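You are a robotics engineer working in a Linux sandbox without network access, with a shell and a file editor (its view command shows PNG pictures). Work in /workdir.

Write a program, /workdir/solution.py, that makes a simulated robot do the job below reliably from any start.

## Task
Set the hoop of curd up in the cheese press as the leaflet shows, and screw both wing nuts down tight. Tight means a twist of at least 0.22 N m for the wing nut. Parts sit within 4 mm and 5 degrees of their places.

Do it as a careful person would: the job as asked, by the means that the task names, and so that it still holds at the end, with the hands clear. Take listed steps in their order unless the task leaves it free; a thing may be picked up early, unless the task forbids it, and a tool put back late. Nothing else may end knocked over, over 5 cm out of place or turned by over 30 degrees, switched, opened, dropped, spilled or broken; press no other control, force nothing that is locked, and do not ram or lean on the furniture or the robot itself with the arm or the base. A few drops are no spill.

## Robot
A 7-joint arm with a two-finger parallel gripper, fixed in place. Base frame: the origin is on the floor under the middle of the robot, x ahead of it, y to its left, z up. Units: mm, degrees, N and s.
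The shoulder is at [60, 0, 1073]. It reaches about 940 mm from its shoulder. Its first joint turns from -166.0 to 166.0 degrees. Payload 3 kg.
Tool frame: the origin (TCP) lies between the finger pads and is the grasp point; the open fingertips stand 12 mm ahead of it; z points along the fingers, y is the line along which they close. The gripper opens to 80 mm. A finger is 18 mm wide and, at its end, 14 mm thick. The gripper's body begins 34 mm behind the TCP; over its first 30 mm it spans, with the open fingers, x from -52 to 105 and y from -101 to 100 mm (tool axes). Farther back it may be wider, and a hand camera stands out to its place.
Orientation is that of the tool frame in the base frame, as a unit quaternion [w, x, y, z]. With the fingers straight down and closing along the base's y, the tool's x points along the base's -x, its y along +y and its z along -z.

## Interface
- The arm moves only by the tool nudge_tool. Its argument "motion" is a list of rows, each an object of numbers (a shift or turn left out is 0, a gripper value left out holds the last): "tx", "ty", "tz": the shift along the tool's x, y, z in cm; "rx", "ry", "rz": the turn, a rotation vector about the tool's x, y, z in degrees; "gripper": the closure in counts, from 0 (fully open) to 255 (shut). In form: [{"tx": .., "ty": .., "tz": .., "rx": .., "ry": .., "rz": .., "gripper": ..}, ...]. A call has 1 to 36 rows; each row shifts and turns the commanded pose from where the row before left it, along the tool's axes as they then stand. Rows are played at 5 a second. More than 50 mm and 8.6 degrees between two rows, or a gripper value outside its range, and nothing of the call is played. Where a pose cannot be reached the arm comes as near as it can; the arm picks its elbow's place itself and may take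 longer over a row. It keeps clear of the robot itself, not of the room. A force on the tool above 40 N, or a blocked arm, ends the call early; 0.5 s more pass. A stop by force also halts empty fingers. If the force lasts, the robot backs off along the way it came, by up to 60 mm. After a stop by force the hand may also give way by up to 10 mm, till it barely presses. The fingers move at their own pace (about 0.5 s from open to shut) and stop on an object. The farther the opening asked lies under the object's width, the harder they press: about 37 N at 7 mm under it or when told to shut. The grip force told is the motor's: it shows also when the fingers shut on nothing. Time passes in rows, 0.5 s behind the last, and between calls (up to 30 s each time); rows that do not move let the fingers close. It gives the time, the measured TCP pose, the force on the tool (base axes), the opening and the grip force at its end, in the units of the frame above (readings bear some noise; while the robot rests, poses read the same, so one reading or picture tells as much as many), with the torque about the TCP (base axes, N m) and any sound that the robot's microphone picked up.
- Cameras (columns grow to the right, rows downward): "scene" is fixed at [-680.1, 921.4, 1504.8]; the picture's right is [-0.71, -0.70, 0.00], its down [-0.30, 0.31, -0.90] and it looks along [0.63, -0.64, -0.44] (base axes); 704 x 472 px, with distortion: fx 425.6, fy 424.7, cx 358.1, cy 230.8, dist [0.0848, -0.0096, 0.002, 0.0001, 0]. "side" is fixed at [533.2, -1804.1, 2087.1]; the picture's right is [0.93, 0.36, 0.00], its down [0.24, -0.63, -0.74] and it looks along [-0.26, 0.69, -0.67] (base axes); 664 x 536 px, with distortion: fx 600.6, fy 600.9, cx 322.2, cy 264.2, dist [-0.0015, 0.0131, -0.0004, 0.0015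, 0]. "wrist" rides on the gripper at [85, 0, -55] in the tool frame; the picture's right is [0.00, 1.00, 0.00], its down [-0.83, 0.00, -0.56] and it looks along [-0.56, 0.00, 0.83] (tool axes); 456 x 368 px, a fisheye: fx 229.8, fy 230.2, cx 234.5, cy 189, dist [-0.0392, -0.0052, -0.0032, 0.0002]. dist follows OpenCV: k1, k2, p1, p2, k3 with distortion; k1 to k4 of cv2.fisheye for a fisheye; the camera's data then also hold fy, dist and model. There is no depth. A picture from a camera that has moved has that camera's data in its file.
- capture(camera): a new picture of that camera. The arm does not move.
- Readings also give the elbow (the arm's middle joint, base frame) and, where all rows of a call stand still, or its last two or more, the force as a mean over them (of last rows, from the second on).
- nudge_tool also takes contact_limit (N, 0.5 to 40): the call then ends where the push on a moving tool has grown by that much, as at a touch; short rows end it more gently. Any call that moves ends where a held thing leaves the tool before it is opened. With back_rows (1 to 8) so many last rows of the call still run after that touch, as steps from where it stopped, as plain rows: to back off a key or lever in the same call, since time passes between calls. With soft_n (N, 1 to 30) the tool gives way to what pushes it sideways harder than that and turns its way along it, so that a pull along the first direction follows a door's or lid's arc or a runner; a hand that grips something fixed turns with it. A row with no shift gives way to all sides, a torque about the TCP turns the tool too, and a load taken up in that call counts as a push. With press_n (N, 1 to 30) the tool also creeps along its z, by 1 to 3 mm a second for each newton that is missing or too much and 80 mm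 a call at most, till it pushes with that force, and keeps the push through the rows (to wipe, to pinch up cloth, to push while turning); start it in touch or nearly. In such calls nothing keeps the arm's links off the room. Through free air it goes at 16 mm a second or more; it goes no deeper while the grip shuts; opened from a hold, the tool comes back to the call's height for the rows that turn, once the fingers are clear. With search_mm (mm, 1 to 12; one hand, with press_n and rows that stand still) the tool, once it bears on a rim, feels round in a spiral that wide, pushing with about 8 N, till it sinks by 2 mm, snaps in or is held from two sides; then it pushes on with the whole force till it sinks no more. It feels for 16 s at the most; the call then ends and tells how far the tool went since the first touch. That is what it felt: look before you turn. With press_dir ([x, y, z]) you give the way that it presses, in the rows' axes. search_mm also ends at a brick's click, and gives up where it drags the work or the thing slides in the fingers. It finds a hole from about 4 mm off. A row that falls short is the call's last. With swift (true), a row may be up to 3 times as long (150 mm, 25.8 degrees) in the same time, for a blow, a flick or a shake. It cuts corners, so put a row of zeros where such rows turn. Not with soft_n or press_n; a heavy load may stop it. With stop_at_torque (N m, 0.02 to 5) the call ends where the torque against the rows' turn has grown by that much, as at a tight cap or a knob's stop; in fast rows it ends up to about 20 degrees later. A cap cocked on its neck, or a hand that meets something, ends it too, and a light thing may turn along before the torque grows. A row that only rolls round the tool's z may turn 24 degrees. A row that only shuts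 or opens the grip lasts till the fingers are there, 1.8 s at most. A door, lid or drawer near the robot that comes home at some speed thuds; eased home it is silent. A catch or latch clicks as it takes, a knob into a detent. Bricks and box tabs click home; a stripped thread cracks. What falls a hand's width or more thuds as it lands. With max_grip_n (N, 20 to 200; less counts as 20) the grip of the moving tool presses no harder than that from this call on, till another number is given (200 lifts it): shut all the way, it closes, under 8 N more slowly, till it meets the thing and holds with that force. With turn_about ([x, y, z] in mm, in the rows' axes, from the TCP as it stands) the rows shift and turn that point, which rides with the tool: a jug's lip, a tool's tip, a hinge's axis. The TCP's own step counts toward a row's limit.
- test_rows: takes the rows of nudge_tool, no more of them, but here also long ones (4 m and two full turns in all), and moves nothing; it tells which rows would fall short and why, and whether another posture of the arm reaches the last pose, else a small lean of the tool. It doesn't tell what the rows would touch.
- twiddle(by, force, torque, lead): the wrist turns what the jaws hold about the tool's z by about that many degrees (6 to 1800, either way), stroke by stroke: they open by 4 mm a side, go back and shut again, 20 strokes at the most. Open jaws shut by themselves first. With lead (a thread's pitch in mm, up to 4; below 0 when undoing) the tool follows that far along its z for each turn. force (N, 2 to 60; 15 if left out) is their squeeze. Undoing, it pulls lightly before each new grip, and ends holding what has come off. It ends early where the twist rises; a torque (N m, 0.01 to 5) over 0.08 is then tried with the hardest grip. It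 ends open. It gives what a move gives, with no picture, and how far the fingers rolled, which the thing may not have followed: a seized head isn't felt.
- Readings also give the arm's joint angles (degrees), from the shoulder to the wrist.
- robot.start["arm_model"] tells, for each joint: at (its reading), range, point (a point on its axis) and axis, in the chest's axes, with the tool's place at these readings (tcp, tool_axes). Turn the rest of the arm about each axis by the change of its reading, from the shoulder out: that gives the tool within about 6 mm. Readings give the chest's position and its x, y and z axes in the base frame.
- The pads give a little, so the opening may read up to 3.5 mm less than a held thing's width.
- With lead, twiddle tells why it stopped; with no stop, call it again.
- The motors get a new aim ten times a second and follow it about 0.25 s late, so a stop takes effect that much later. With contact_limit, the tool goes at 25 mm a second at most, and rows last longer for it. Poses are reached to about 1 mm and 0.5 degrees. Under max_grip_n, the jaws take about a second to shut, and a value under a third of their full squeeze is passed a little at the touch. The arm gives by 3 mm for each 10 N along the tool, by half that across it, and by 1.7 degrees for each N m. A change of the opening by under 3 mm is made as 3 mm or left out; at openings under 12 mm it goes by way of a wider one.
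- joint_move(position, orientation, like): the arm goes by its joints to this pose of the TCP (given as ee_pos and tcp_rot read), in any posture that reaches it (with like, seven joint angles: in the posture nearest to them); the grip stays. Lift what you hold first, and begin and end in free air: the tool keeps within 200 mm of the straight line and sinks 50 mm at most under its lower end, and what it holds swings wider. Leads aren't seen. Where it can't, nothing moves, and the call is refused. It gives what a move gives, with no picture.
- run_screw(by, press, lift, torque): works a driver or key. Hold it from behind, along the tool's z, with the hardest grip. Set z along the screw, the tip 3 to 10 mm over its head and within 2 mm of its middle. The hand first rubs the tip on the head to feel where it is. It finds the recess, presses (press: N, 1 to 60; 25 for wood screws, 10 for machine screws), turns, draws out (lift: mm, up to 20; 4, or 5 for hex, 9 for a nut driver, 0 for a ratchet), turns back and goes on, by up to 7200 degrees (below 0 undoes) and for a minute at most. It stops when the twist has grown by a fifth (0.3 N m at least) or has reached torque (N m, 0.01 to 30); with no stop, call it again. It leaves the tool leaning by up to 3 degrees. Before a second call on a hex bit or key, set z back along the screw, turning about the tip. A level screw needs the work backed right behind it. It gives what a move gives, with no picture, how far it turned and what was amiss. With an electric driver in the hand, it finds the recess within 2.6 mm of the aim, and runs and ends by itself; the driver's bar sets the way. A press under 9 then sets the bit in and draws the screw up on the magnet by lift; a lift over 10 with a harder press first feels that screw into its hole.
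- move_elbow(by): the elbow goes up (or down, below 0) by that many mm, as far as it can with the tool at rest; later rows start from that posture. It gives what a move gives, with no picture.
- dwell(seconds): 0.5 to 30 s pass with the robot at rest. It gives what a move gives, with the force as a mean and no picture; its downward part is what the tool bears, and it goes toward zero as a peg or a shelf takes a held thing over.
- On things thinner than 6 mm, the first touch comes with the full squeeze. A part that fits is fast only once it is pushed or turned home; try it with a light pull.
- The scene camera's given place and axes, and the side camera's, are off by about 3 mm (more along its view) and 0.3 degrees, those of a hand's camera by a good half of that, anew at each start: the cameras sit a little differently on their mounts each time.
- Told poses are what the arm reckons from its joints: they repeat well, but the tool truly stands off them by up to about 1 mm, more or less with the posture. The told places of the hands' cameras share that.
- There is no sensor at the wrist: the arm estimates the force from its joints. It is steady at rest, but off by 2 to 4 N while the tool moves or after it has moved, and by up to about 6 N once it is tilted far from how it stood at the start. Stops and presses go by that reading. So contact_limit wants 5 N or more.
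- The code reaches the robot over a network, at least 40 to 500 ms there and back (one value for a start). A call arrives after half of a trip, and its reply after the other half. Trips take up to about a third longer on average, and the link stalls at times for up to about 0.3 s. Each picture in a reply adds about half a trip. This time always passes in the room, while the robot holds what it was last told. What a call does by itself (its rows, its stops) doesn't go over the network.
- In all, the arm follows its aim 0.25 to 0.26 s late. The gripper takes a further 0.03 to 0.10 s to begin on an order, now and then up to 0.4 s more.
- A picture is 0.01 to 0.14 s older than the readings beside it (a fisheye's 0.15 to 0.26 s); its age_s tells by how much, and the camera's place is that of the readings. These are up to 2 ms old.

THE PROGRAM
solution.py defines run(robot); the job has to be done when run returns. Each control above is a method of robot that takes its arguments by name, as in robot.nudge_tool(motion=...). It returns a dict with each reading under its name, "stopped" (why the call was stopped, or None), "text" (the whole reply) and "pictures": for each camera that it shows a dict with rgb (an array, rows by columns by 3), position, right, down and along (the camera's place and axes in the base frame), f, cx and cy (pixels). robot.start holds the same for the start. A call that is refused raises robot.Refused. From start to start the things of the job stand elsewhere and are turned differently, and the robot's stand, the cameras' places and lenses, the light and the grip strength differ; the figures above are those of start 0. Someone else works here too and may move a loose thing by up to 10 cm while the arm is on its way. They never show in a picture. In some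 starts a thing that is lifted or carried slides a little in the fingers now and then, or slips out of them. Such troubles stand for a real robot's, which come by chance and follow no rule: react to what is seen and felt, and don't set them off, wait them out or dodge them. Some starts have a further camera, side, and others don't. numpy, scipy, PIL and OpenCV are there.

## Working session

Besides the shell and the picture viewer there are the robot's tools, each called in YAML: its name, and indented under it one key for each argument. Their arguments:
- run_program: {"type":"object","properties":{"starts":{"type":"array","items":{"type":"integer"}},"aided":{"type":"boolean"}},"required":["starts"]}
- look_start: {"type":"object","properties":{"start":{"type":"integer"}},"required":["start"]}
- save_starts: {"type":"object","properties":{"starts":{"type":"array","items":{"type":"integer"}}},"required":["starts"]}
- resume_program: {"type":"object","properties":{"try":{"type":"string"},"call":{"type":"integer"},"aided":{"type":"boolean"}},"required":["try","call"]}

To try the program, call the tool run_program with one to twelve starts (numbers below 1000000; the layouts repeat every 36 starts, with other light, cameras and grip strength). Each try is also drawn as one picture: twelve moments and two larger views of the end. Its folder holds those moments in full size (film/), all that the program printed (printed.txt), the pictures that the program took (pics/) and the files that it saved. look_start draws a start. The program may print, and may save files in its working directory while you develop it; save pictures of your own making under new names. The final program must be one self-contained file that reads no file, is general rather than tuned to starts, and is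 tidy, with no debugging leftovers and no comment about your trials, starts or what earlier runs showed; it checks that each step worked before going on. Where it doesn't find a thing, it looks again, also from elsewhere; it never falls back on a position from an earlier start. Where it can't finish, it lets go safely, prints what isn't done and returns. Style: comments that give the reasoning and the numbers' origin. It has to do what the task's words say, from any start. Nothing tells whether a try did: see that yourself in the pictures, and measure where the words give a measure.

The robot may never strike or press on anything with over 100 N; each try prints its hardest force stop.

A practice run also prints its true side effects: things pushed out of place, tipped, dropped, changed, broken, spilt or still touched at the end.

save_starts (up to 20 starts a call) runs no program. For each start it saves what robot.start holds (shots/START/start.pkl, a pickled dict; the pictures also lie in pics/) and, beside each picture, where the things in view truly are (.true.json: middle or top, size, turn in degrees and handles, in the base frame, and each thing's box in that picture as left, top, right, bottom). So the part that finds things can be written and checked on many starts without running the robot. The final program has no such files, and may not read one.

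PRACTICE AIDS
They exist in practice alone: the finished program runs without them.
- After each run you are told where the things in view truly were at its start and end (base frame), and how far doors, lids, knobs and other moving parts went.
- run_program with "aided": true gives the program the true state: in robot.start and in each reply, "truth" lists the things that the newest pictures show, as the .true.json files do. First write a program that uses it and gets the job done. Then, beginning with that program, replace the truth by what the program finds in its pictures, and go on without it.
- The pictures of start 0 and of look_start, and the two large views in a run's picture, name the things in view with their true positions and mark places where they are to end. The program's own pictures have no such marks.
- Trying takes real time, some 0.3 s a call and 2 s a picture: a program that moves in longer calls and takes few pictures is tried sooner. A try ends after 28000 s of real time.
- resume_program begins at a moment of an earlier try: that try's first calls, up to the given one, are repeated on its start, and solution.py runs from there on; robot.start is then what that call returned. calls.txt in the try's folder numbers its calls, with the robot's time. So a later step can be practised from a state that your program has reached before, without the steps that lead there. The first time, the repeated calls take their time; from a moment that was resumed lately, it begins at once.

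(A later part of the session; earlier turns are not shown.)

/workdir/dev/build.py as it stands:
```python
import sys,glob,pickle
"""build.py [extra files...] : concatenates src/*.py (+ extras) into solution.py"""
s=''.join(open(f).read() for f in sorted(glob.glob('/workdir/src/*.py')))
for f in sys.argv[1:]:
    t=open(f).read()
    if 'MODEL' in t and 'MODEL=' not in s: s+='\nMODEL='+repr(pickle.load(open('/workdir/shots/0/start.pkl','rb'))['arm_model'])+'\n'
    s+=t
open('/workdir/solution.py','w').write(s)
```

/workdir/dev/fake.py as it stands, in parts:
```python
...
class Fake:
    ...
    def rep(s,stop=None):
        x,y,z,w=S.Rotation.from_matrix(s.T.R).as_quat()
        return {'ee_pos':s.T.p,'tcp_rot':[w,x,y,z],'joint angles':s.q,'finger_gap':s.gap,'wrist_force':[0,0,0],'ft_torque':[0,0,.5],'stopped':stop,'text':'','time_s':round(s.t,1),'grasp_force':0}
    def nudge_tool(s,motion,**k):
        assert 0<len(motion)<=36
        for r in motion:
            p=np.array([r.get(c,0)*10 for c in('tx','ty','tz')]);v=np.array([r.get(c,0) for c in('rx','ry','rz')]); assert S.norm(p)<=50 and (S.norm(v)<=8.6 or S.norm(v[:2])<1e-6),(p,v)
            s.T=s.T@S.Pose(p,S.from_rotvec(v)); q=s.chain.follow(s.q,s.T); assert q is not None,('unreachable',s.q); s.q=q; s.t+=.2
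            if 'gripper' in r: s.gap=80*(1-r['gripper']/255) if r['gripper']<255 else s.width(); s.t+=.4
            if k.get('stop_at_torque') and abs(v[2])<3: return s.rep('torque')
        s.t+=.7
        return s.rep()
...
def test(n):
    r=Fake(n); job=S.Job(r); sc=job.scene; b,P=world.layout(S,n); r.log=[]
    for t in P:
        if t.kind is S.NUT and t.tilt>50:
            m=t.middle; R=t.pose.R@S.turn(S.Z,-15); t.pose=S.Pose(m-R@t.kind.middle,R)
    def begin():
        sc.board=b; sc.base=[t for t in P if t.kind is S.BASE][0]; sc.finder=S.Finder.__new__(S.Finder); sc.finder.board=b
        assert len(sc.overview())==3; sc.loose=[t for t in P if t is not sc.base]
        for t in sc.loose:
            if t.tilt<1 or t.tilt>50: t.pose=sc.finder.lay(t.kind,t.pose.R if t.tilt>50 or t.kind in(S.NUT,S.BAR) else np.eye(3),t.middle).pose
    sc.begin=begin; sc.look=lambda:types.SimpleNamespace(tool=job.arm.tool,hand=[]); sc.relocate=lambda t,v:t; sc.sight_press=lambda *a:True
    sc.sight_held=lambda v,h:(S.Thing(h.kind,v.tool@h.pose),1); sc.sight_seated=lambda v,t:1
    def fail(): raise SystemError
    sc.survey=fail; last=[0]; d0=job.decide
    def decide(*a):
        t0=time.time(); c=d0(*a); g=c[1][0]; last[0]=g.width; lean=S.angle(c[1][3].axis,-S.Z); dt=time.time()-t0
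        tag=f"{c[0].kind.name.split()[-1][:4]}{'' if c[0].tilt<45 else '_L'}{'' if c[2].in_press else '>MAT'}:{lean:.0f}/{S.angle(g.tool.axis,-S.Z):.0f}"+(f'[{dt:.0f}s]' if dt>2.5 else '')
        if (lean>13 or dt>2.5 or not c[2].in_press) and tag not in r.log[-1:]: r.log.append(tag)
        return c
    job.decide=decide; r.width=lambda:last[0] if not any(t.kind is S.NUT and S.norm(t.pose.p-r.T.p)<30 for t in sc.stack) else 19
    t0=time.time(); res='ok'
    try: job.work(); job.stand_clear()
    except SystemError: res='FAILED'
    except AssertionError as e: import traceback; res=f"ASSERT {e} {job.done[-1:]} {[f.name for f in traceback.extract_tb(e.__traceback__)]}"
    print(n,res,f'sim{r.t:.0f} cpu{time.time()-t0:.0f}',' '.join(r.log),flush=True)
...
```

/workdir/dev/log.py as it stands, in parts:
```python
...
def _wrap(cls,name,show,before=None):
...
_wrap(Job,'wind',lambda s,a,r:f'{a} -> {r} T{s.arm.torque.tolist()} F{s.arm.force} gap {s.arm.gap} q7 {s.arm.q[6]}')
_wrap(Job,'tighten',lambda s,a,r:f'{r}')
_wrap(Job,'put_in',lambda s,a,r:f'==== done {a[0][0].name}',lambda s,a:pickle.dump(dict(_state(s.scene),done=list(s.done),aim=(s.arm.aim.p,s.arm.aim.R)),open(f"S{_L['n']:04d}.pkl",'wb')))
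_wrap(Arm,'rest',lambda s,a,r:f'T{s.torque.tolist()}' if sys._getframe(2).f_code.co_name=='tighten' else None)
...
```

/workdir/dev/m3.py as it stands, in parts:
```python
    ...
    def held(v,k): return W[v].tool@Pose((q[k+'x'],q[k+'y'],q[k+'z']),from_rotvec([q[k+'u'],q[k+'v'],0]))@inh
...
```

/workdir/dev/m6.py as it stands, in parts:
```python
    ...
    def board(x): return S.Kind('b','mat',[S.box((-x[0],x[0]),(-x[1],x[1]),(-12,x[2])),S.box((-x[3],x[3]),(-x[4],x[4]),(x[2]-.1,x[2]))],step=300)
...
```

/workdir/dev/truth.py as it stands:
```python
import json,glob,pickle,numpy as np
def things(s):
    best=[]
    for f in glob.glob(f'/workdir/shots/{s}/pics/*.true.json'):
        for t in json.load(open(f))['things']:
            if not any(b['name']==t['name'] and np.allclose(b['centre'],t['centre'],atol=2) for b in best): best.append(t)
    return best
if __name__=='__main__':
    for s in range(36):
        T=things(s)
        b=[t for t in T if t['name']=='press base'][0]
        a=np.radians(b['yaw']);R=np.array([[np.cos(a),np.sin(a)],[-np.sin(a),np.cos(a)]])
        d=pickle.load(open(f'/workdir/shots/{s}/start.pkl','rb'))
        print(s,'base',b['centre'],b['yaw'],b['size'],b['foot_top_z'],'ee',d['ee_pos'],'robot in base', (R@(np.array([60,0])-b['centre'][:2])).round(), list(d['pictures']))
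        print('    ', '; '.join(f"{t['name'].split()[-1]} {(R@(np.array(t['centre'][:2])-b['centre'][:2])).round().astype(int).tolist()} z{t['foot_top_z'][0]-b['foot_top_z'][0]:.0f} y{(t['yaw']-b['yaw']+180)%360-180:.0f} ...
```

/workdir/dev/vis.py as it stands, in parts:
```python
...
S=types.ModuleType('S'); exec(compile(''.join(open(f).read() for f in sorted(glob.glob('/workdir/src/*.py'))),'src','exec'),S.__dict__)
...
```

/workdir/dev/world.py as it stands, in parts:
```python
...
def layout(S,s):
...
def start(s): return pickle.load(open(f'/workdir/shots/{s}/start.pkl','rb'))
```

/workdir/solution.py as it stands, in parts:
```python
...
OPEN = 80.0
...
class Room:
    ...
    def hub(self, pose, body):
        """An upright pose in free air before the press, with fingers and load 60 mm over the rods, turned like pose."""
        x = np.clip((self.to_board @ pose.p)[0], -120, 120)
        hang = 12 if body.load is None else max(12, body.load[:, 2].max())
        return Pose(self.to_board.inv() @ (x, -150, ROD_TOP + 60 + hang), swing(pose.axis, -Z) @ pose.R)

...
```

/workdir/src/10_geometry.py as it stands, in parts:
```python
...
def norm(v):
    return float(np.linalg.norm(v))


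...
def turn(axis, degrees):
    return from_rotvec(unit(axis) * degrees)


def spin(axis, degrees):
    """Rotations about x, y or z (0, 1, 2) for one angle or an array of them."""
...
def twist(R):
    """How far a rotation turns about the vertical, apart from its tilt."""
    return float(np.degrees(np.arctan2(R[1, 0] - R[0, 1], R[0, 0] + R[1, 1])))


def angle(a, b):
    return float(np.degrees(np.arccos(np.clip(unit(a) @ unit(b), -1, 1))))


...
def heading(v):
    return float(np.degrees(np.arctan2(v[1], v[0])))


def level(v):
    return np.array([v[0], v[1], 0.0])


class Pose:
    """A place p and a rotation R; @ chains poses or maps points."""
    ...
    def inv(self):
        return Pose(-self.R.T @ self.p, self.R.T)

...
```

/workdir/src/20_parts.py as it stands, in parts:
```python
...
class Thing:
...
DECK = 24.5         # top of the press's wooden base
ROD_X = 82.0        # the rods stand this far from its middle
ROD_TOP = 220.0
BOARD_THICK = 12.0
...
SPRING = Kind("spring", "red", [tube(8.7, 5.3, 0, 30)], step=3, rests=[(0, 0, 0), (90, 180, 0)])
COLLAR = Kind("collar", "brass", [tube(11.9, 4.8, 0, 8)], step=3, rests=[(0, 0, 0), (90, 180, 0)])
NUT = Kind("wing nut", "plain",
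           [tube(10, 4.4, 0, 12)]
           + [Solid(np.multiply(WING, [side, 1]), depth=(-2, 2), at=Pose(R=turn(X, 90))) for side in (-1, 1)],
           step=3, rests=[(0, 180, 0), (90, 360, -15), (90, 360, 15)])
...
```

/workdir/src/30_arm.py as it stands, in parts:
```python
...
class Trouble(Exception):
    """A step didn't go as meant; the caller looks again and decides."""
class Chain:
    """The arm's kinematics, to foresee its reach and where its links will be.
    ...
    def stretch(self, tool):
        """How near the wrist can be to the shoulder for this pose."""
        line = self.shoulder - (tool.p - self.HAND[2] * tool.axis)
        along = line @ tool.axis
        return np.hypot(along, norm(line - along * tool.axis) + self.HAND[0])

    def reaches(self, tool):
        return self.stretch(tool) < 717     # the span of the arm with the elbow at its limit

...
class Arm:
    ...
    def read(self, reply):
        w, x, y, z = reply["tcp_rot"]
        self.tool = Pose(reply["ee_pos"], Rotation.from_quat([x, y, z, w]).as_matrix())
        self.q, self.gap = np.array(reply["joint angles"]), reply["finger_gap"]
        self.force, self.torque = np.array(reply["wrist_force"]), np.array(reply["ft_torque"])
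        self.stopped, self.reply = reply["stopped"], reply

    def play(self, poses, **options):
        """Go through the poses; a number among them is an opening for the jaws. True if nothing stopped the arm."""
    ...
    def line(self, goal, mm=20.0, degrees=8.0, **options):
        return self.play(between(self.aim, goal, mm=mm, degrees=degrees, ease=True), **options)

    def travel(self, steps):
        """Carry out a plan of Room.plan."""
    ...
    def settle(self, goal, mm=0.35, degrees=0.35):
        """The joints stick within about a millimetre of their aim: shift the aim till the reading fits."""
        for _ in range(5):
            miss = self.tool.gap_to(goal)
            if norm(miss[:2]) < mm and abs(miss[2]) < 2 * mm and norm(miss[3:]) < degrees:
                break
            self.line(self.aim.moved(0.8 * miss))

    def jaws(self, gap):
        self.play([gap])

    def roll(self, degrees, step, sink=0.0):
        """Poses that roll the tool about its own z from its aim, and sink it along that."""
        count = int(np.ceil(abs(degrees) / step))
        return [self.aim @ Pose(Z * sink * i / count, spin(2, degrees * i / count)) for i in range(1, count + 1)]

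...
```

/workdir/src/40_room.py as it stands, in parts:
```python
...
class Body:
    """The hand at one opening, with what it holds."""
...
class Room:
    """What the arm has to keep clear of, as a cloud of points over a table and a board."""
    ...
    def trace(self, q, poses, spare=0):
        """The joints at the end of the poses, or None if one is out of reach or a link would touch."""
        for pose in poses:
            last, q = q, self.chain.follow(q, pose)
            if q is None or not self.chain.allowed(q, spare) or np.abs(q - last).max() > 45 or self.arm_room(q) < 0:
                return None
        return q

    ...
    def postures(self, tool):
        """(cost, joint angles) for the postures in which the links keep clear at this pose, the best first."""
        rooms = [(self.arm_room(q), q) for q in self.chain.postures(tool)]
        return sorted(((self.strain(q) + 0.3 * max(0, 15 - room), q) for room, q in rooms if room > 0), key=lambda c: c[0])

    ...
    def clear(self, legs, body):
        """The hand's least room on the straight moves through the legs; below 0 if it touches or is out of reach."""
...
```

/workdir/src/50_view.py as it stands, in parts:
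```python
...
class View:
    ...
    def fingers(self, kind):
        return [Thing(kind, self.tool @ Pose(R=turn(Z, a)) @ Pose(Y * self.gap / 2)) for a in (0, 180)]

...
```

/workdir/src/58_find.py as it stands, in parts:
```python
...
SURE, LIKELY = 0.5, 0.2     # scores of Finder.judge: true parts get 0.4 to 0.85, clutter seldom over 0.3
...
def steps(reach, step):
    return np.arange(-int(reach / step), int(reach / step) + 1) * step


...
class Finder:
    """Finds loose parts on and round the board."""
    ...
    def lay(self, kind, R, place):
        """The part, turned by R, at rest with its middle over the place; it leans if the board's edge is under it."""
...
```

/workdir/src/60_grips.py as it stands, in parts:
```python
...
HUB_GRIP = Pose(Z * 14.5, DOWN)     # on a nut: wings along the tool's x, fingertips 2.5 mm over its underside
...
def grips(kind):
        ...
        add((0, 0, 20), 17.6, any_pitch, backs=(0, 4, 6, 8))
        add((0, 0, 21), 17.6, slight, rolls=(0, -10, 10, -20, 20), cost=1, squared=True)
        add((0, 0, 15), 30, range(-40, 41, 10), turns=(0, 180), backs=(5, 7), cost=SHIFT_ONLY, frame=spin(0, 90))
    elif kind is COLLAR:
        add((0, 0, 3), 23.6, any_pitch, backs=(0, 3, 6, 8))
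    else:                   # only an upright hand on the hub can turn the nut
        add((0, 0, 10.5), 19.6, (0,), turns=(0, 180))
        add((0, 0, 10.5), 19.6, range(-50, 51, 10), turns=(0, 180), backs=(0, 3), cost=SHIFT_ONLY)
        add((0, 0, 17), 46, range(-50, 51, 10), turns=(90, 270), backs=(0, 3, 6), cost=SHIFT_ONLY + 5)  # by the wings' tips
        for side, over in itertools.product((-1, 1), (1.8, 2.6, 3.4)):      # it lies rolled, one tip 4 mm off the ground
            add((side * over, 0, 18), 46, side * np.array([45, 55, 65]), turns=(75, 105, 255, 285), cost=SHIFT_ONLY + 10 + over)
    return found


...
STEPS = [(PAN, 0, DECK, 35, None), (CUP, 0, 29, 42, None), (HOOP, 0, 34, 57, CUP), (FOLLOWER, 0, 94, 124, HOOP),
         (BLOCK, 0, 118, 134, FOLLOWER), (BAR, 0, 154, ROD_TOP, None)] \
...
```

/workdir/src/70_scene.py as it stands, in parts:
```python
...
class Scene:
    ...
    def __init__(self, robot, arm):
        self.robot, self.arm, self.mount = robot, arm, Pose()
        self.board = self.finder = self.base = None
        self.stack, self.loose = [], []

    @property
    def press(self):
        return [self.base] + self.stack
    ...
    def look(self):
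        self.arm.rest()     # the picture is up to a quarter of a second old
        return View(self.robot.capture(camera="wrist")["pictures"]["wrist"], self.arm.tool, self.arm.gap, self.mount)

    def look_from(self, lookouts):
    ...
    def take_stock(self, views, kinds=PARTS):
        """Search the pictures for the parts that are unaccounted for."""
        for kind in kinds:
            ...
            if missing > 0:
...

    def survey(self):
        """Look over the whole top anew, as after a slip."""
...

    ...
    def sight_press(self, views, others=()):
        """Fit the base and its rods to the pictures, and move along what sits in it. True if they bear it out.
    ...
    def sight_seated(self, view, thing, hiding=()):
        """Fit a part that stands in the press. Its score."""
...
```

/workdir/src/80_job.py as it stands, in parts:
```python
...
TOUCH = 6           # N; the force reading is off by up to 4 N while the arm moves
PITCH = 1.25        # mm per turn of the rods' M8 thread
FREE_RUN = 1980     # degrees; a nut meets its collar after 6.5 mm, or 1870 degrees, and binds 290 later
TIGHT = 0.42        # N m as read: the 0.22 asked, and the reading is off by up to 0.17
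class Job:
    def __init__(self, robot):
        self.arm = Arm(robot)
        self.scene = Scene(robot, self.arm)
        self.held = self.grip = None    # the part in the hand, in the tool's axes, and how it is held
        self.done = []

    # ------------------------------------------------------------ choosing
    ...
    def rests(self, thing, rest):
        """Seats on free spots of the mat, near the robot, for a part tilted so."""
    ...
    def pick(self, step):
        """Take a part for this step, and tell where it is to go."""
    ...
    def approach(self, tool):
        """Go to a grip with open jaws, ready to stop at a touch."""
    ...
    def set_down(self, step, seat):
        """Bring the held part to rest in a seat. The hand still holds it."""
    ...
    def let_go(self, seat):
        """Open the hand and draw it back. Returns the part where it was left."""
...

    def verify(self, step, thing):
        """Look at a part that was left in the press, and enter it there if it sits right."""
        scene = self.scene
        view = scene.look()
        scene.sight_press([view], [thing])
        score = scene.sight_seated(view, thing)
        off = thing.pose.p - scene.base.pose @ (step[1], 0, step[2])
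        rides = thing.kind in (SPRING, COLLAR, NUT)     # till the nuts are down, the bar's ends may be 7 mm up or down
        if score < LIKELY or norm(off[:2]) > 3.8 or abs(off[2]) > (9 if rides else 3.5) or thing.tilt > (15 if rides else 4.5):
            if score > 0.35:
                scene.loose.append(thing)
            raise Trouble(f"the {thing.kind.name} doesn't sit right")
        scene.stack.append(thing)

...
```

```bash
cd /workdir/dev; export OMP_NUM_THREADS=1 OPENBLAS_NUM_THREADS=1; cat > t5.py <<'E'
from vis import *
n=int(sys.argv[1]); K=getattr(S,sys.argv[2])
b,P=world.layout(S,n); chain=S.Chain(world.start(n)); F=S.Finder.__new__(S.Finder); F.board=b
for t in P:
    if t.kind is K:
          th=F.lay(t.kind,t.pose.R,t.middle); print(n,'at',b.pose.inv()@th.middle,'x',b.pose.R.T@th.pose.R[:,0],'shoulder',b.pose.inv()@chain.shoulder)
          room=S.Room(chain,b,[x for x in P if x.kind is S.BASE]+[th]); rest=S.Room(chain,b,[x for x in P if x.kind is S.BASE]); out=[]
          for g in S.grips(K):
            tool=th.pose@g.tool; R=tool.R
            if R[2,2]<-.4 and abs(R[2,1])<.36 and chain.reaches(tool):
                c=[room.clear([tool,tool+bk*55],S.Body(g.width+gap)) for gap in (17,9,5) for bk in (-tool.axis,S.Z)]
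                out.append((round(float(max(c)),1),np.round(c,1).tolist(),g.width,round(g.cost,1),round(S.angle(tool.axis,-S.Z)),len(chain.postures(tool)),len(room.postures(tool)),round(chain.stretch(tool))))
          for o in sorted(out,key=lambda o:-o[0])[:9]: print('   ',o)
E
python3 t5.py 27 NUT; git -C /workdir log --oneline 2>/dev/null | head -3; python3 - <<'E'
import sys; sys.path.insert(0,'/workdir/dev')
from truth import things
for t in things(27): print({k:v for k,v in t.items() if k in('name','centre','yaw','tilt')})
E
```

```text
27 at [ 200.83 -100.05   11.65] x [1. 0. 0.] shoulder [-195.15 -527.15  320.9 ]
    (7.7, [7.7, 7.7, 3.7, 3.7, 1.7, 1.7], 46, 110.4, 30, 20, 20, 447)
    (7.7, [7.7, 7.7, 3.7, 3.7, 1.7, 1.7], 46, 108.1, 20, 18, 18, 462)
    (7.7, [7.7, 7.7, 3.7, 3.7, 1.7, 1.7], 46, 108.1, 20, 6, 4, 559)
    (7.7, [7.7, 7.7, 3.7, 3.7, 1.7, 1.7], 46, 109.6, 20, 18, 18, 460)
    (7.7, [7.7, 7.7, 3.7, 3.7, 1.7, 1.7], 46, 109.6, 20, 6, 4, 559)
    (7.7, [7.7, 7.7, 3.7, 3.7, 1.7, 1.7], 46, 107.3, 10, 16, 16, 480)
    (7.7, [7.7, 7.7, 3.7, 3.7, 1.7, 1.7], 46, 107.3, 10, 6, 4, 529)
    (7.7, [7.7, 7.7, 3.7, 3.7, 1.7, 1.7], 46, 108.8, 10, 16, 16, 479)
    (7.7, [7.7, 7.7, 3.7, 3.7, 1.7, 1.7], 46, 108.8, 10, 6, 4, 529)
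27 at [350.03 124.1   -0.35] x [ 0.62 -0.79  0.  ] shoulder [-195.15 -527.15  320.9 ]
    (-0.5, [-0.5, -0.5, -0.9, -0.9, -0.9, -0.9], 46, np.float64(115.4), 45, 12, 4, 681)
    (-0.5, [-0.5, -0.5, -1.5, -1.5, -1.5, -1.5], 46, np.float64(116.2), 45, 12, 4, 680)
    (-0.5, [-0.5, -0.5, -2.1, -2.1, -2.1, -2.1], 46, np.float64(117.0), 45, 12, 5, 680)
    (-0.6, [-0.6, -0.6, -0.6, -0.6, -0.6, -0.6], 46, 109.6, 20, 7, 4, 708)
    (-0.6, [-0.6, -0.6, -0.6, -0.6, -0.6, -0.6], 46, 109.6, 20, 7, 4, 708)
    (-1.8, [-5.4, -5.4, -5.4, -5.4, -1.8, -1.8], 46, 109.7, 40, 14, 7, 678)
    (-2.0, [-2.0, -2.0, -2.0, -2.0, -2.0, -2.0], 46, 110.4, 30, 10, 4, 688)
    (-2.0, [-2.0, -2.0, -2.0, -2.0, -2.0, -2.0], 46, 110.4, 30, 10, 4, 688)
    (-2.5, [-4.1, -4.1, -4.1, -4.1, -2.5, -2.5], 46, 112.0, 50, 20, 3, 672)
{'name': 'press base', 'centre': [599.0, 262.0, 862.0], 'yaw': -45.0, 'tilt': 0}
{'name': 'drip pan', 'centre': [496.0, 414.0, 760.0], 'yaw': -45.0, 'tilt': 0}
{'name': 'drain cup', 'centre': [411.0, 301.0, 766.0], 'yaw': -45.0, 'tilt': 0}
{'name': 'cheese hoop', 'centre': [333.0, 436.0, 797.0], 'yaw': 17.0, 'tilt': 0}
{'name': 'follower disc', 'centre': [826.0, 100.0, 772.0], 'yaw': -45.0, 'tilt': 0}
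{'name': 'pusher block', 'centre': [773.0, -7.0, 770.0], 'yaw': 79.0, 'tilt': 0}
{'name': 'cross bar', 'centre': [529.0, 135.0, 761.0], 'yaw': -45.0, 'tilt': 0}
{'name': 'press spring', 'centre': [887.0, 164.0, 749.0], 'yaw': 138.0, 'tilt': 90}
{'name': 'brass collar', 'centre': [652.0, 104.0, 768.0], 'yaw': -45.0, 'tilt': 0}
{'name': 'press spring', 'centre': [740.0, -84.0, 755.0], 'yaw': -64.0, 'tilt': 0}
{'name': 'brass collar', 'centre': [691.0, 65.0, 768.0], 'yaw': -45.0, 'tilt': 0}
{'name': 'wing nut', 'centre': [642.0, 22.0, 764.0], 'yaw': -45.0, 'tilt': 0}
{'name': 'wing nut', 'centre': [906.0, 75.0, 752.0], 'yaw': -97.0, 'tilt': 0}
{'name': 'parts board', 'centre': [571.0, 234.0, 755.0], 'yaw': -45.0, 'tilt': 0}
{'name': 'leaflet', 'centre': [715.0, 473.0, 873.0], 'yaw': -47.0, 'tilt': 0}
```

```bash
cd /workdir; cat dev/exp4.py dev/exp5.py; ls runs; for r in runs/00[6-9] runs/01[0-2]; do echo $r; head -c 1500 $r/printed.txt; done 2>/dev/null | head -120
```

```text
import pickle
def run(robot):
    if 'arm_model' not in robot.start: robot.start['arm_model']=MODEL
    arm=Arm(robot); base=Pose((449.03,484.0,752),turn(Z,-45)); DOWN=np.diag([-1.,1,-1])
    def log(s): print(f"{s}: t{arm.reply['time_s']} p{(base.inv()@arm.tool.p).round(2).tolist()} yaw{heading(arm.tool.R[:,0]):.1f} q7 {arm.q[6]} gap{arm.gap} g{arm.reply['grasp_force']} F{arm.force} T{arm.torque} stop={arm.stopped}", [l for l in arm.reply['text'].split('\n') if 'sound' in l or 'heard' in l])
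    def snap(n):
        arm.rest(); r=robot.capture(camera='wrist'); pickle.dump(dict(r,ee=arm.tool.p,R=arm.tool.R,gap=arm.gap),open(f'{n}.pkl','wb')); return r
    def roll(d,dz=0,step=15,**k):
        n=int(np.ceil(abs(d)/step)); a=arm.aim
        return arm.play([a@Pose((0,0,dz*i/n),turn(Z,d*i/n)) for i in range(1,n+1)],**k)
    def tz(n=8):
        v=[]
        for i in range(n): arm.rest(); v.append(arm.torque[2])
        return f'Tz {np.mean(v):.3f} sd {np.std(v):.3f}'
    for stroke in range(6):
        arm.jaws(58); roll(-180,step=22.5); arm.jaws(0); v=[]; g=[]
        for i in range(18):
            ok=roll(10,.035,step=2.5); v.append(float(arm.torque[2])); g.append(arm.gap)
            extra=[k for k in arm.reply if 'sound' in k or 'heard' in k]
            if extra or not ok: print(arm.reply['text'])
            if i%6==5: snap(f's{stroke}_{i:02}')
        print(stroke,v,g); log('end')
    print(arm.reply['text'])
    arm.jaws(58); print('open',tz(2)); arm.line(arm.aim+Z*50); snap('end')


import pickle,time
NAMES={'press base':BASE,'drip pan':PAN,'drain cup':CUP,'cheese hoop':HOOP,'follower disc':FOLLOWER,'pusher block':BLOCK,'cross bar':BAR,'press spring':SPRING,'brass collar':COLLAR,'wing nut':NUT}
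def run(robot):
    arm=Arm(robot); DOWN=np.diag([-1.,1,-1]); T=[]
    def note(r):
        for t in r.get('truth',[]):
            if t['name'] in NAMES and not any(b['name']==t['name'] and norm(np.subtract(b['centre'],t['centre']))<15 for b in T): T.append(t); print('new',t['name'],t['centre'],arm.reply['time_s'])
    def snap(n):
        arm.rest(); r=robot.capture(camera='wrist'); note(r); pickle.dump(dict(r,ee=arm.tool.p,R=arm.tool.R,gap=arm.gap,q=arm.q),open(f'{n}.pkl','wb'))
    note(robot.start); pickle.dump(robot.start,open('start.pkl','wb'))
    board=Thing(BOARD,guess_board([View(p,arm.tool if n=='wrist' else None) for n,p in robot.start['pictures'].items()]))
    def things(): return [Thing(NAMES[t['name']],Pose(np.array(t['centre'])-NAMES[t['name']].middle,turn(Z,t['yaw']))) for t in T]
    xs=[-230,20,270]
    if (board.pose.inv()@arm.tool.p)[0]>20: xs=xs[::-1]
    for i,x in enumerate(xs):
        room=Room(arm.chain,board,[Thing(BASE,board.pose@Pose((0,40,0)))])
        g=board.pose@Pose((x,-85,270),turn(Z,90)@DOWN)
        p=room.plan(arm.q,arm.aim,[g],Body(80))
        if p: arm.travel(p); snap(f'sv{i}')
        else: print('no plan',x)
    n=0
    for t in sorted(things(),key=lambda t:-(board.pose.inv()@t.pose.p)[0]):
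        if t.kind not in (NUT,SPRING,FOLLOWER,BLOCK,PAN): continue
        room=Room(arm.chain,board,things()); gap={NUT:36,SPRING:32,FOLLOWER:44,BLOCK:62,PAN:18}[t.kind]; h=heading(t.middle-arm.chain.shoulder)
        C=[(abs(a)*.2+abs(p),Pose(t.middle+Z*65,turn(Z,h+a)@DOWN@turn(Y,p))) for a in range(-120,121,30) for p in (0,15,30,45,-15,-30)]
        for c,g in sorted(C,key=lambda c:c[0]):
            p=arm.chain.reaches(g) and room.hand_room(g,Body(gap))>3 and room.posture(g) and room.plan(arm.q,arm.aim,[g],Body(80 if 0 else max(gap,arm.gap)))
            if p: arm.travel(p); arm.jaws(gap); snap(f'cl{n}_{t.kind.name.split()[-1]}'); n+=1; break
        else: print('no look',t.kind.name)
003_start3
004_start3
005_start0
006_start0
007_start0
008_start0
009_start0
010_start0
011_start0
012_start0
013_start38
013_start47
013_start57
013_start60
013_start64
013_start69
014_start36
014_start37
014_start40
014_start41
015_start36
015_start37
015_start40
015_start41
016_start36
016_start37
016_start39
016_start40
016_start41
016_start48
017_start36
017_start37
017_start39
017_start40
017_start41
runs/00[6-9]
runs/01[0-2]
```

```bash
cd /workdir; ls runs/012_start0 | head -20; cut -c1-400 runs/012_start0/printed.txt | head -40; ls runs/017_start40 | grep -v pkl; tail -5 runs/012_start0/calls.txt
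```

```text
calls.txt
end.pkl
film
film.png
pics
printed.txt
s0_05.pkl
s0_11.pkl
s0_17.pkl
s1_05.pkl
s1_11.pkl
s1_17.pkl
s2_05.pkl
s2_11.pkl
s2_17.pkl
s3_05.pkl
s3_11.pkl
s3_17.pkl
s4_05.pkl
s4_11.pkl
0 [-0.07, -0.02, -0.09, -0.09, 0.04, 0.0, -0.03, 0.01, 0.16, -0.06, 0.07, 0.09, -0.02, 0.04, 0.08, 0.02, 0.01, 0.17] [19.2, 19.2, 19.2, 19.2, 19.2, 19.2, 19.2, 19.2, 19.2, 19.2, 19.2, 19.2, 19.2, 19.2, 19.2, 19.2, 19.2, 19.2]
end: t1021.0 p[-82.05, -0.3, 222.4] yaw90.4 q7 112.5 gap19.2 g37.1 F[-1.6  1.  -0.1] T[-0.3  -0.15  0.09] stop=None []
1 [0.01, -0.02, 0.05, 0.12, 1.29, 0.55, 0.56, 0.83, 0.54, 0.4, 0.41, 0.54, 0.84, 0.65, 0.38, 0.39, 0.69, 0.68] [18.9, 18.6, 18.9, 18.9, 19.2, 19.2, 19.2, 19.2, 19.2, 19.2, 19.2, 19.2, 19.2, 19.2, 19.2, 19.2, 19.2, 19.2]
end: t1054.7 p[-83.53, -2.07, 222.8] yaw91.6 q7 111.4 gap19.2 g36.8 F[-7.9 -1.2 -0.8] T[ 0.   -0.17  0.68] stop=None []
2 [0.45, 0.47, 0.59, 0.49, 0.98, 0.48, 0.72, 0.4, 0.69, 0.36, 0.37, 0.58, 0.56, 0.47, 0.3, 0.25, 0.37, 2.24] [19.2, 19.2, 19.2, 19.2, 19.2, 19.2, 19.2, 19.2, 19.2, 19.2, 19.2, 19.2, 19.2, 19.2, 19.2, 19.2, 19.2, 22.4]
end: t1088.7 p[-81.2, 1.11, 222.5] yaw94.1 q7 108.8 gap22.4 g37.0 F[ 5.5  5.7 -1.7] T[-0.15 -0.02  2.23] stop=None []
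3 [0.27, 0.28, 0.77, 0.56, 0.63, 0.49, 0.54, 0.55, 0.62, 0.4, 0.52, 0.82, 0.83, 0.53, 0.33, 0.65, 0.65, 0.6] [19.2, 19.2, 19.4, 19.4, 19.4, 19.2, 19.4, 19.2, 19.2, 19.4, 19.4, 19.4, 19.2, 19.4, 19.4, 19.4, 19.2, 19.2]
end: t1122.8 p[-82.19, -1.01, 222.8] yaw91.1 q7 111.7 gap19.2 g31.6 F[-3.2  2.7 -1.1] T[ 0.04 -0.05  0.58] stop=None []
4 [0.67, 0.53, 0.25, 0.58, 0.84, 0.47, 0.85, 0.67, 0.46, 0.43, 0.07, 0.37, 0.22, 0.57, 0.18, 0.43, 0.36, 0.1] [19.2, 19.2, 19.2, 19.2, 19.2, 19.2, 19.2, 19.2, 19.2, 19.2, 19.2, 18.9, 18.9, 18.9, 19.2, 19.2, 19.2, 19.2]
end: t1156.3 p[-78.16, 1.18, 223.0] yaw90.2 q7 112.4 gap18.9 g37.2 F[ 7.5  1.9 -0.2] T[-0.45 -0.29  0.11] stop=None []
5 [0.91, 0.21, 0.76, 0.57, 0.73, 0.49, 0.66, 0.32, 0.43, 0.67, 0.65, 0.71, 0.81, 0.86, 0.58, 0.28, 0.36, 0.72] [19.2, 19.2, 19.2, 19.2, 19.2, 19.2, 19.2, 19.2, 19.2, 19.2, 19.2, 19.2, 19.2, 19.2, 19.2, 19.2, 19.2, 19.2]
end: t1191.0 p[-83.53, -2.64, 223.0] yaw91.6 q7 111.2 gap19.2 g36.5 F[-8.1 -2.4  0.8] T[0.   0.11 0.78] stop=None []
time_s: 1191.0
ee_pos: [388.1, 541.2, 975.0]
tcp_rot: [-0.001, 0.697, 0.717, -0.001]
wrist_force: [-8.1, -2.4, 0.8]
mean force: [-8.24, -2.45, 0.8]
ft_torque: [0.0, 0.11, 0.78]
finger_gap: 19.2
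grasp_force: 36.5
joint angles: [121.0, 64.2, -85.8, 101.0, 65.3, 81.7, 111.2]
elbow: [-16.9, 288.9, 1205.1]
chest position: [-0.2, -0.1, 1072.9]
chest axes: [[1.0, 0.0, 0.0002], [0.0, 1.0, 0.0001], [-0.0002, -0.0001, 1.0]]
open Tz -0.135 sd 0.005
calls.txt
film
film.png
log.txt
pics
printed.txt
solution.py
919 1193.7 s dwell
920 1194.8 s dwell
921 1196.2 s nudge_tool
922 1197.3 s dwell
923 1197.5 s capture
```

```bash
cd /workdir; python3 - <<'E'
p='src/60_grips.py'; s=open(p).read()
s=s.replace("turns=(90, 270), backs=(0, 3, 6), cost","turns=(90, 270), backs=(0, 3, 6, 7.5), cost")
open(p,'w').write(s)

p='src/80_job.py'; s=open(p).read()
s=s[:s.index("    def verify(self, step, thing):")]+'''    def sits_right(self, step, thing, least=LIKELY):
        """Look at a part in the press, from elsewhere too if need be, and enter it there if it sits right."""
        scene, seen = self.scene, None
        x, y, _ = scene.board.pose.inv() @ thing.middle
        in_press = scene.base.pose.inv() @ thing.pose
        rides = thing.kind in (SPRING, COLLAR, NUT)     # till the nuts are down, the bar's ends may be 7 mm up or down
        scene.stack.append(thing)
        for yaw in (None, 50, -50):
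            for view in [scene.look()] if yaw is None else scene.look_from([(x, y - 15, 300, yaw, OPEN)]):
                scene.sight_press([view])
                score = scene.sight_seated(view, thing)
                off = thing.pose.p - scene.base.pose @ (step[1], 0, step[2])
                if score > least and norm(off[:2]) < 3.8 and abs(off[2]) < (9 if rides else 3.5) and thing.tilt < (15 if rides else 4.5):
                    return True
                seen = Thing(thing.kind, thing.pose) if score > SURE else seen
                thing.pose = scene.base.pose @ in_press
        scene.stack.remove(thing)
        scene.loose += [seen] if seen else []
        return False

    def put_in(self, step):
        """Bring a part into the press; one that can't go straight in is first set down on the mat."""
        for _ in range(4):
            seat = self.pick(step)
            try:
                seat = self.set_down(step, seat)
            except Trouble:
                if not self.held and seat.in_press:     # it slipped out, maybe right over its seat
                    self.free_hand()
                    if self.sits_right(step, Thing(seat.kind, seat.pose), SURE):
                        return
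                raise
            if seat.in_press and seat.kind is NUT:
                self.start_thread()
            thing = self.let_go(seat)
            if not seat.in_press:
                self.scene.loose.append(thing)
            elif self.sits_right(step, thing):
                return
            else:
                raise Trouble(f"the {thing.kind.name} doesn't sit right")
        raise Trouble(f"the {step[0].name} stays out of reach")

    # ------------------------------------------------------------ the nuts

    def start_thread(self):
        """Give the held nut half a turn about its own axis, so that it can't fall off the rod's end."""
        arm, room = self.arm, self.scene.room()
        centre = arm.aim @ self.held.pose.p
        stroke = [Pose(centre - Z * PITCH * a / 360, spin(2, -a)) @ Pose(-centre) @ arm.aim for a in np.arange(1, 23) * 180 / 22]
        while stroke and room.trace(arm.q, stroke) is None:
            stroke.pop()
        arm.play(stroke, stop_at_torque=0.5)

    def sight_nut(self, nut):
        """Look at the nut under the hand. True if it is on its rod."""
        view = self.scene.look()
        self.scene.sight_press([view])
        return self.scene.sight_seated(view, nut) > LIKELY

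    def grip_nut(self, nut):
        """Take a nut that stands on a rod by its hub, from above."""
        arm, scene = self.arm, self.scene
        for looked in (False, True):
            rod = scene.base.pose @ (np.sign((scene.base.pose.inv() @ nut.pose.p)[0]) * ROD_X, 0, ROD_TOP)
            upright = Pose(level(rod) + Z * nut.pose.p[2], spin(2, heading(nut.pose.R[:, 0])))
            tools, room = [upright @ Pose(R=spin(2, a)) @ HUB_GRIP for a in (0, 180)], scene.room()
            plans = [(plan[1][6], tool, plan[0]) for tool in tools
                     for plan in [room.plan(arm.q, arm.aim, [tool + Z * 45, tool], Body(arm.gap), not looked)] if plan]
            if not plans:
                raise Trouble("no way to a nut on its rod")
            _, tool, plan = min(plans, key=lambda p: abs(p[0] - (arm.q[6] if looked else -100)))
            arm.travel(plan)
            if not looked:
                arm.jaws(36)
                self.sight_nut(nut)
        self.approach(tool)
        arm.settle(tool)
        arm.jaws(0)
        if not 15 < arm.gap < 30:
            scene.stack.remove(nut)
            raise Trouble("a nut isn't on its rod")

    def wind(self, degrees, step):
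        """Turn the held nut, with a change of grip after each half turn. Tells how far, if the twist stopped it."""
        arm, turned = self.arm, 0.0
        while turned < degrees - 1:
            if arm.q[6] > 45:   # the wrist's last joint ends at 119 degrees; at 58 mm the jaws pass the wings
                back = arm.roll(-180, 22.5)
                if not arm.play([58] + back + [back[-1], 0]) or not 15 < arm.gap < 30:
                    raise Trouble("the hand lost the nut")
            stroke, before = min(degrees - turned, 36 * step, 70 - arm.q[6]), arm.tool
            # The stop goes by the twist's growth within one call, so its level is checked too.
            if not arm.play(arm.roll(stroke, step, PITCH * stroke / 360), stop_at_torque=0.3) or arm.torque[2] > 0.27:
                return turned + (10 - twist(arm.tool.R @ before.R.T)) % 360 - 10
            turned += stroke
        return None

    def leave_nut(self, nut):
        arm = self.arm
        nut.pose = arm.tool @ HUB_GRIP.inv()
        arm.jaws(58)
        arm.line(arm.aim + Z * 45, mm=10)

    def run_down(self, nut):
        """Spin a nut down to its collar, and check by its height that it has taken the thread."""
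        degrees = FREE_RUN - 180
        for _ in range(5):
            if nut in self.spun:
                degrees = ((self.scene.base.pose.inv() @ nut.pose.p)[2] - COLLAR_TOP) / PITCH * 360
                if degrees < 290:       # a millimetre, which is as near as the camera tells
                    return
            self.grip_nut(nut)
            self.spun.append(nut)
            self.wind(degrees, 22.5)
            self.leave_nut(nut)
            self.sight_nut(nut)
        raise Trouble("the nut doesn't take the thread")

    def tighten(self, nut):
        """Turn a nut slowly till the twist reads tight. Tells how far it was turned.

        The hub slips in the pads from 0.12 N m on, and after 42 degrees the wings bear on the fingers. The
        nut binds hard, and from 0.55 N m the press would turn on the mat; hence the small last steps."""
        arm, turned = self.arm, 0.0
        self.grip_nut(nut)
        while turned < 1500:
            stopped_at = self.wind(360, 2.0)
            turned += 360 if stopped_at is None else stopped_at + 5
            for _ in range(0 if stopped_at is None else 8):
                arm.rest()
                if arm.torque[2] >= TIGHT:
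                    self.leave_nut(nut)
                    return turned
                arm.play(arm.roll(0.6, 0.6))
        self.leave_nut(nut)
        raise Trouble("a nut doesn't bind")

    # ------------------------------------------------------------ the whole

    def free_hand(self):
        """After trouble: set down what is held, open the jaws and draw back."""
        arm = self.arm
        for rest in (0, 90):
            for seat in self.rests(self.held, rest) if self.held else ():
                try:
                    if self.held:
                        self.scene.loose.append(self.let_go(self.set_down(None, seat)))
                except Trouble:
                    pass
        if self.held:       # no way to a free spot: lower it where it is, till it bears on something
            arm.line(arm.aim + Z * (self.scene.base.pose.p[2] - BOARD_THICK - arm.aim.p[2]), mm=5, contact_limit=TOUCH)
            self.held = None
            arm.jaws(self.grip.release)
        elif arm.reply["grasp_force"] > 10:     # still on a nut's hub
            arm.jaws(58)
        arm.line(arm.aim + arm.aim.axis * -30, mm=5, contact_limit=TOUCH + 4)

    def attempt(self, name, action, *arguments):
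        """Do one thing; after trouble, look at everything anew and try again."""
        for tries_left in range(5, -1, -1):
            try:
                return action(*arguments)
            except Trouble as trouble:
                print(f"{name}: {trouble}")
                self.free_hand()
                if not tries_left:
                    raise
                self.scene.survey()

    def do_step(self, number):
        stack = self.scene.stack
        if len(stack) == number:
            self.put_in(STEPS[number])
        if stack[number].kind is NUT:
            self.run_down(stack[number])

    def work(self):
        self.scene.begin()
        for number, step in enumerate(STEPS):
            self.attempt(step[0].name, self.do_step, number)
        # The bar rocks on the block, so both nuts bind together. One that turned on a good way after
        # the other was tightened may have shifted the stack, so then the other is tried again.
        for i, nut in enumerate(self.scene.stack[:-3:-1] * 2):
            if self.attempt("tightening", self.tighten, nut) < 90 and i > 0:
                break

    def stand_clear(self):
        arm = self.arm
        if self.held:
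            self.free_hand()
        if self.scene.base:
            room, body = self.scene.room(), Body(arm.gap)
            plan = room.plan(arm.q, arm.aim, [room.hub(arm.aim, body) + Z * 30], body)
            if plan:
                arm.travel(plan[0])


def run(robot):
    job = Job(robot)
    try:
        job.work()
    except (Trouble, robot.Refused) as trouble:
        left = [step[0].name for step in STEPS[len(job.scene.stack):]] + ["tightening the nuts"]
        print(f"Stopped: {trouble}. Not done: {', '.join(left)}.")
    try:
        job.stand_clear()
    except (Trouble, robot.Refused) as trouble:
        print(f"The hand couldn't move away: {trouble}.")
'''
s=s.replace("        self.done = []\n","        self.spun = []                  # the nuts that have had their free run\n")
s=s.replace("FREE_RUN = 1980 ","COLLAR_TOP = 210.0\nFREE_RUN = 1980 ")
open(p,'w').write(s)

p='src/70_scene.py'; s=open(p).read()
s=s.replace('''        self.loose = []
        self.take_stock(views)
        return views
''','''        self.loose = [t for t in self.loose if t.pose.p[2] > self.base.pose.p[2] + DECK - 2 and t.tilt < 45]   # askew in the press
        self.take_stock(views)
        return views
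''')
open(p,'w').write(s)
p='dev/log.py'; s=open(p).read()
s=s.replace("done=list(s.done),","")
s=s.replace("_wrap(Job,'tighten',","_wrap(Job,'start_thread',lambda s,a,r:f'T{s.arm.torque.tolist()} F{s.arm.force} q7 {s.arm.q[6]} held {s.held.pose.p}')\n_wrap(Job,'grip_nut',lambda s,a,r:f'F{s.arm.force} gap {s.arm.gap} q{np.round(s.arm.q)}')\n_wrap(Job,'sits_right',lambda s,a,r:None if r else 'False')\n_wrap(Job,'tighten',")
open(p,'w').write(s)
p='dev/fake.py'; s=open(p).read()
s=s.replace("{job.done[-1:]}","{len(sc.stack)}").replace("'ft_torque':[0,0,.5]","'ft_torque':[0,0,s.tq]").replace("if k.get('stop_at_torque') and abs(v[2])<3: return s.rep('torque')","s.tq=0\n            if k.get('stop_at_torque') and abs(v[2])<3: s.tq=.5; return s.rep('torque')")
open(p,'w').write(s)
E
cd dev; export OMP_NUM_THREADS=1 OPENBLAS_NUM_THREADS=1; (timeout 550 python3 fake.py $(seq 0 2 35) > /tmp/f0.txt 2>&1 &) ; timeout 550 python3 fake.py $(seq 1 2 35) > /tmp/f1.txt 2>&1; sleep 5; cat /tmp/f0.txt /tmp/f1.txt | cut -c1-260 | grep -v " ok "; grep -c " ok " /tmp/f?.txt
```

```text
32 ASSERT ('unreachable', array([ 68.92,  18.44, -31.1 , 107.66,  11.24,  56.91, 114.77])) 11 ['test', 'work', 'attempt', 'do_step', 'put_in', 'let_go', 'line', 'play', 'nudge_tool'] sim389 cpu7 
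/tmp/f0.txt:17
/tmp/f1.txt:18
```

```bash
cd /workdir; sed -i 's/while stroke and room.trace(arm.q, stroke) is None:/while stroke and room.trace(arm.q, stroke, 15) is None:/' src/80_job.py; cd dev; export OMP_NUM_THREADS=1 OPENBLAS_NUM_THREADS=1; python3 fake.py 32; cd ..; python3 dev/build.py dev/log.py
```

```text
32 ok sim487 cpu8 
```

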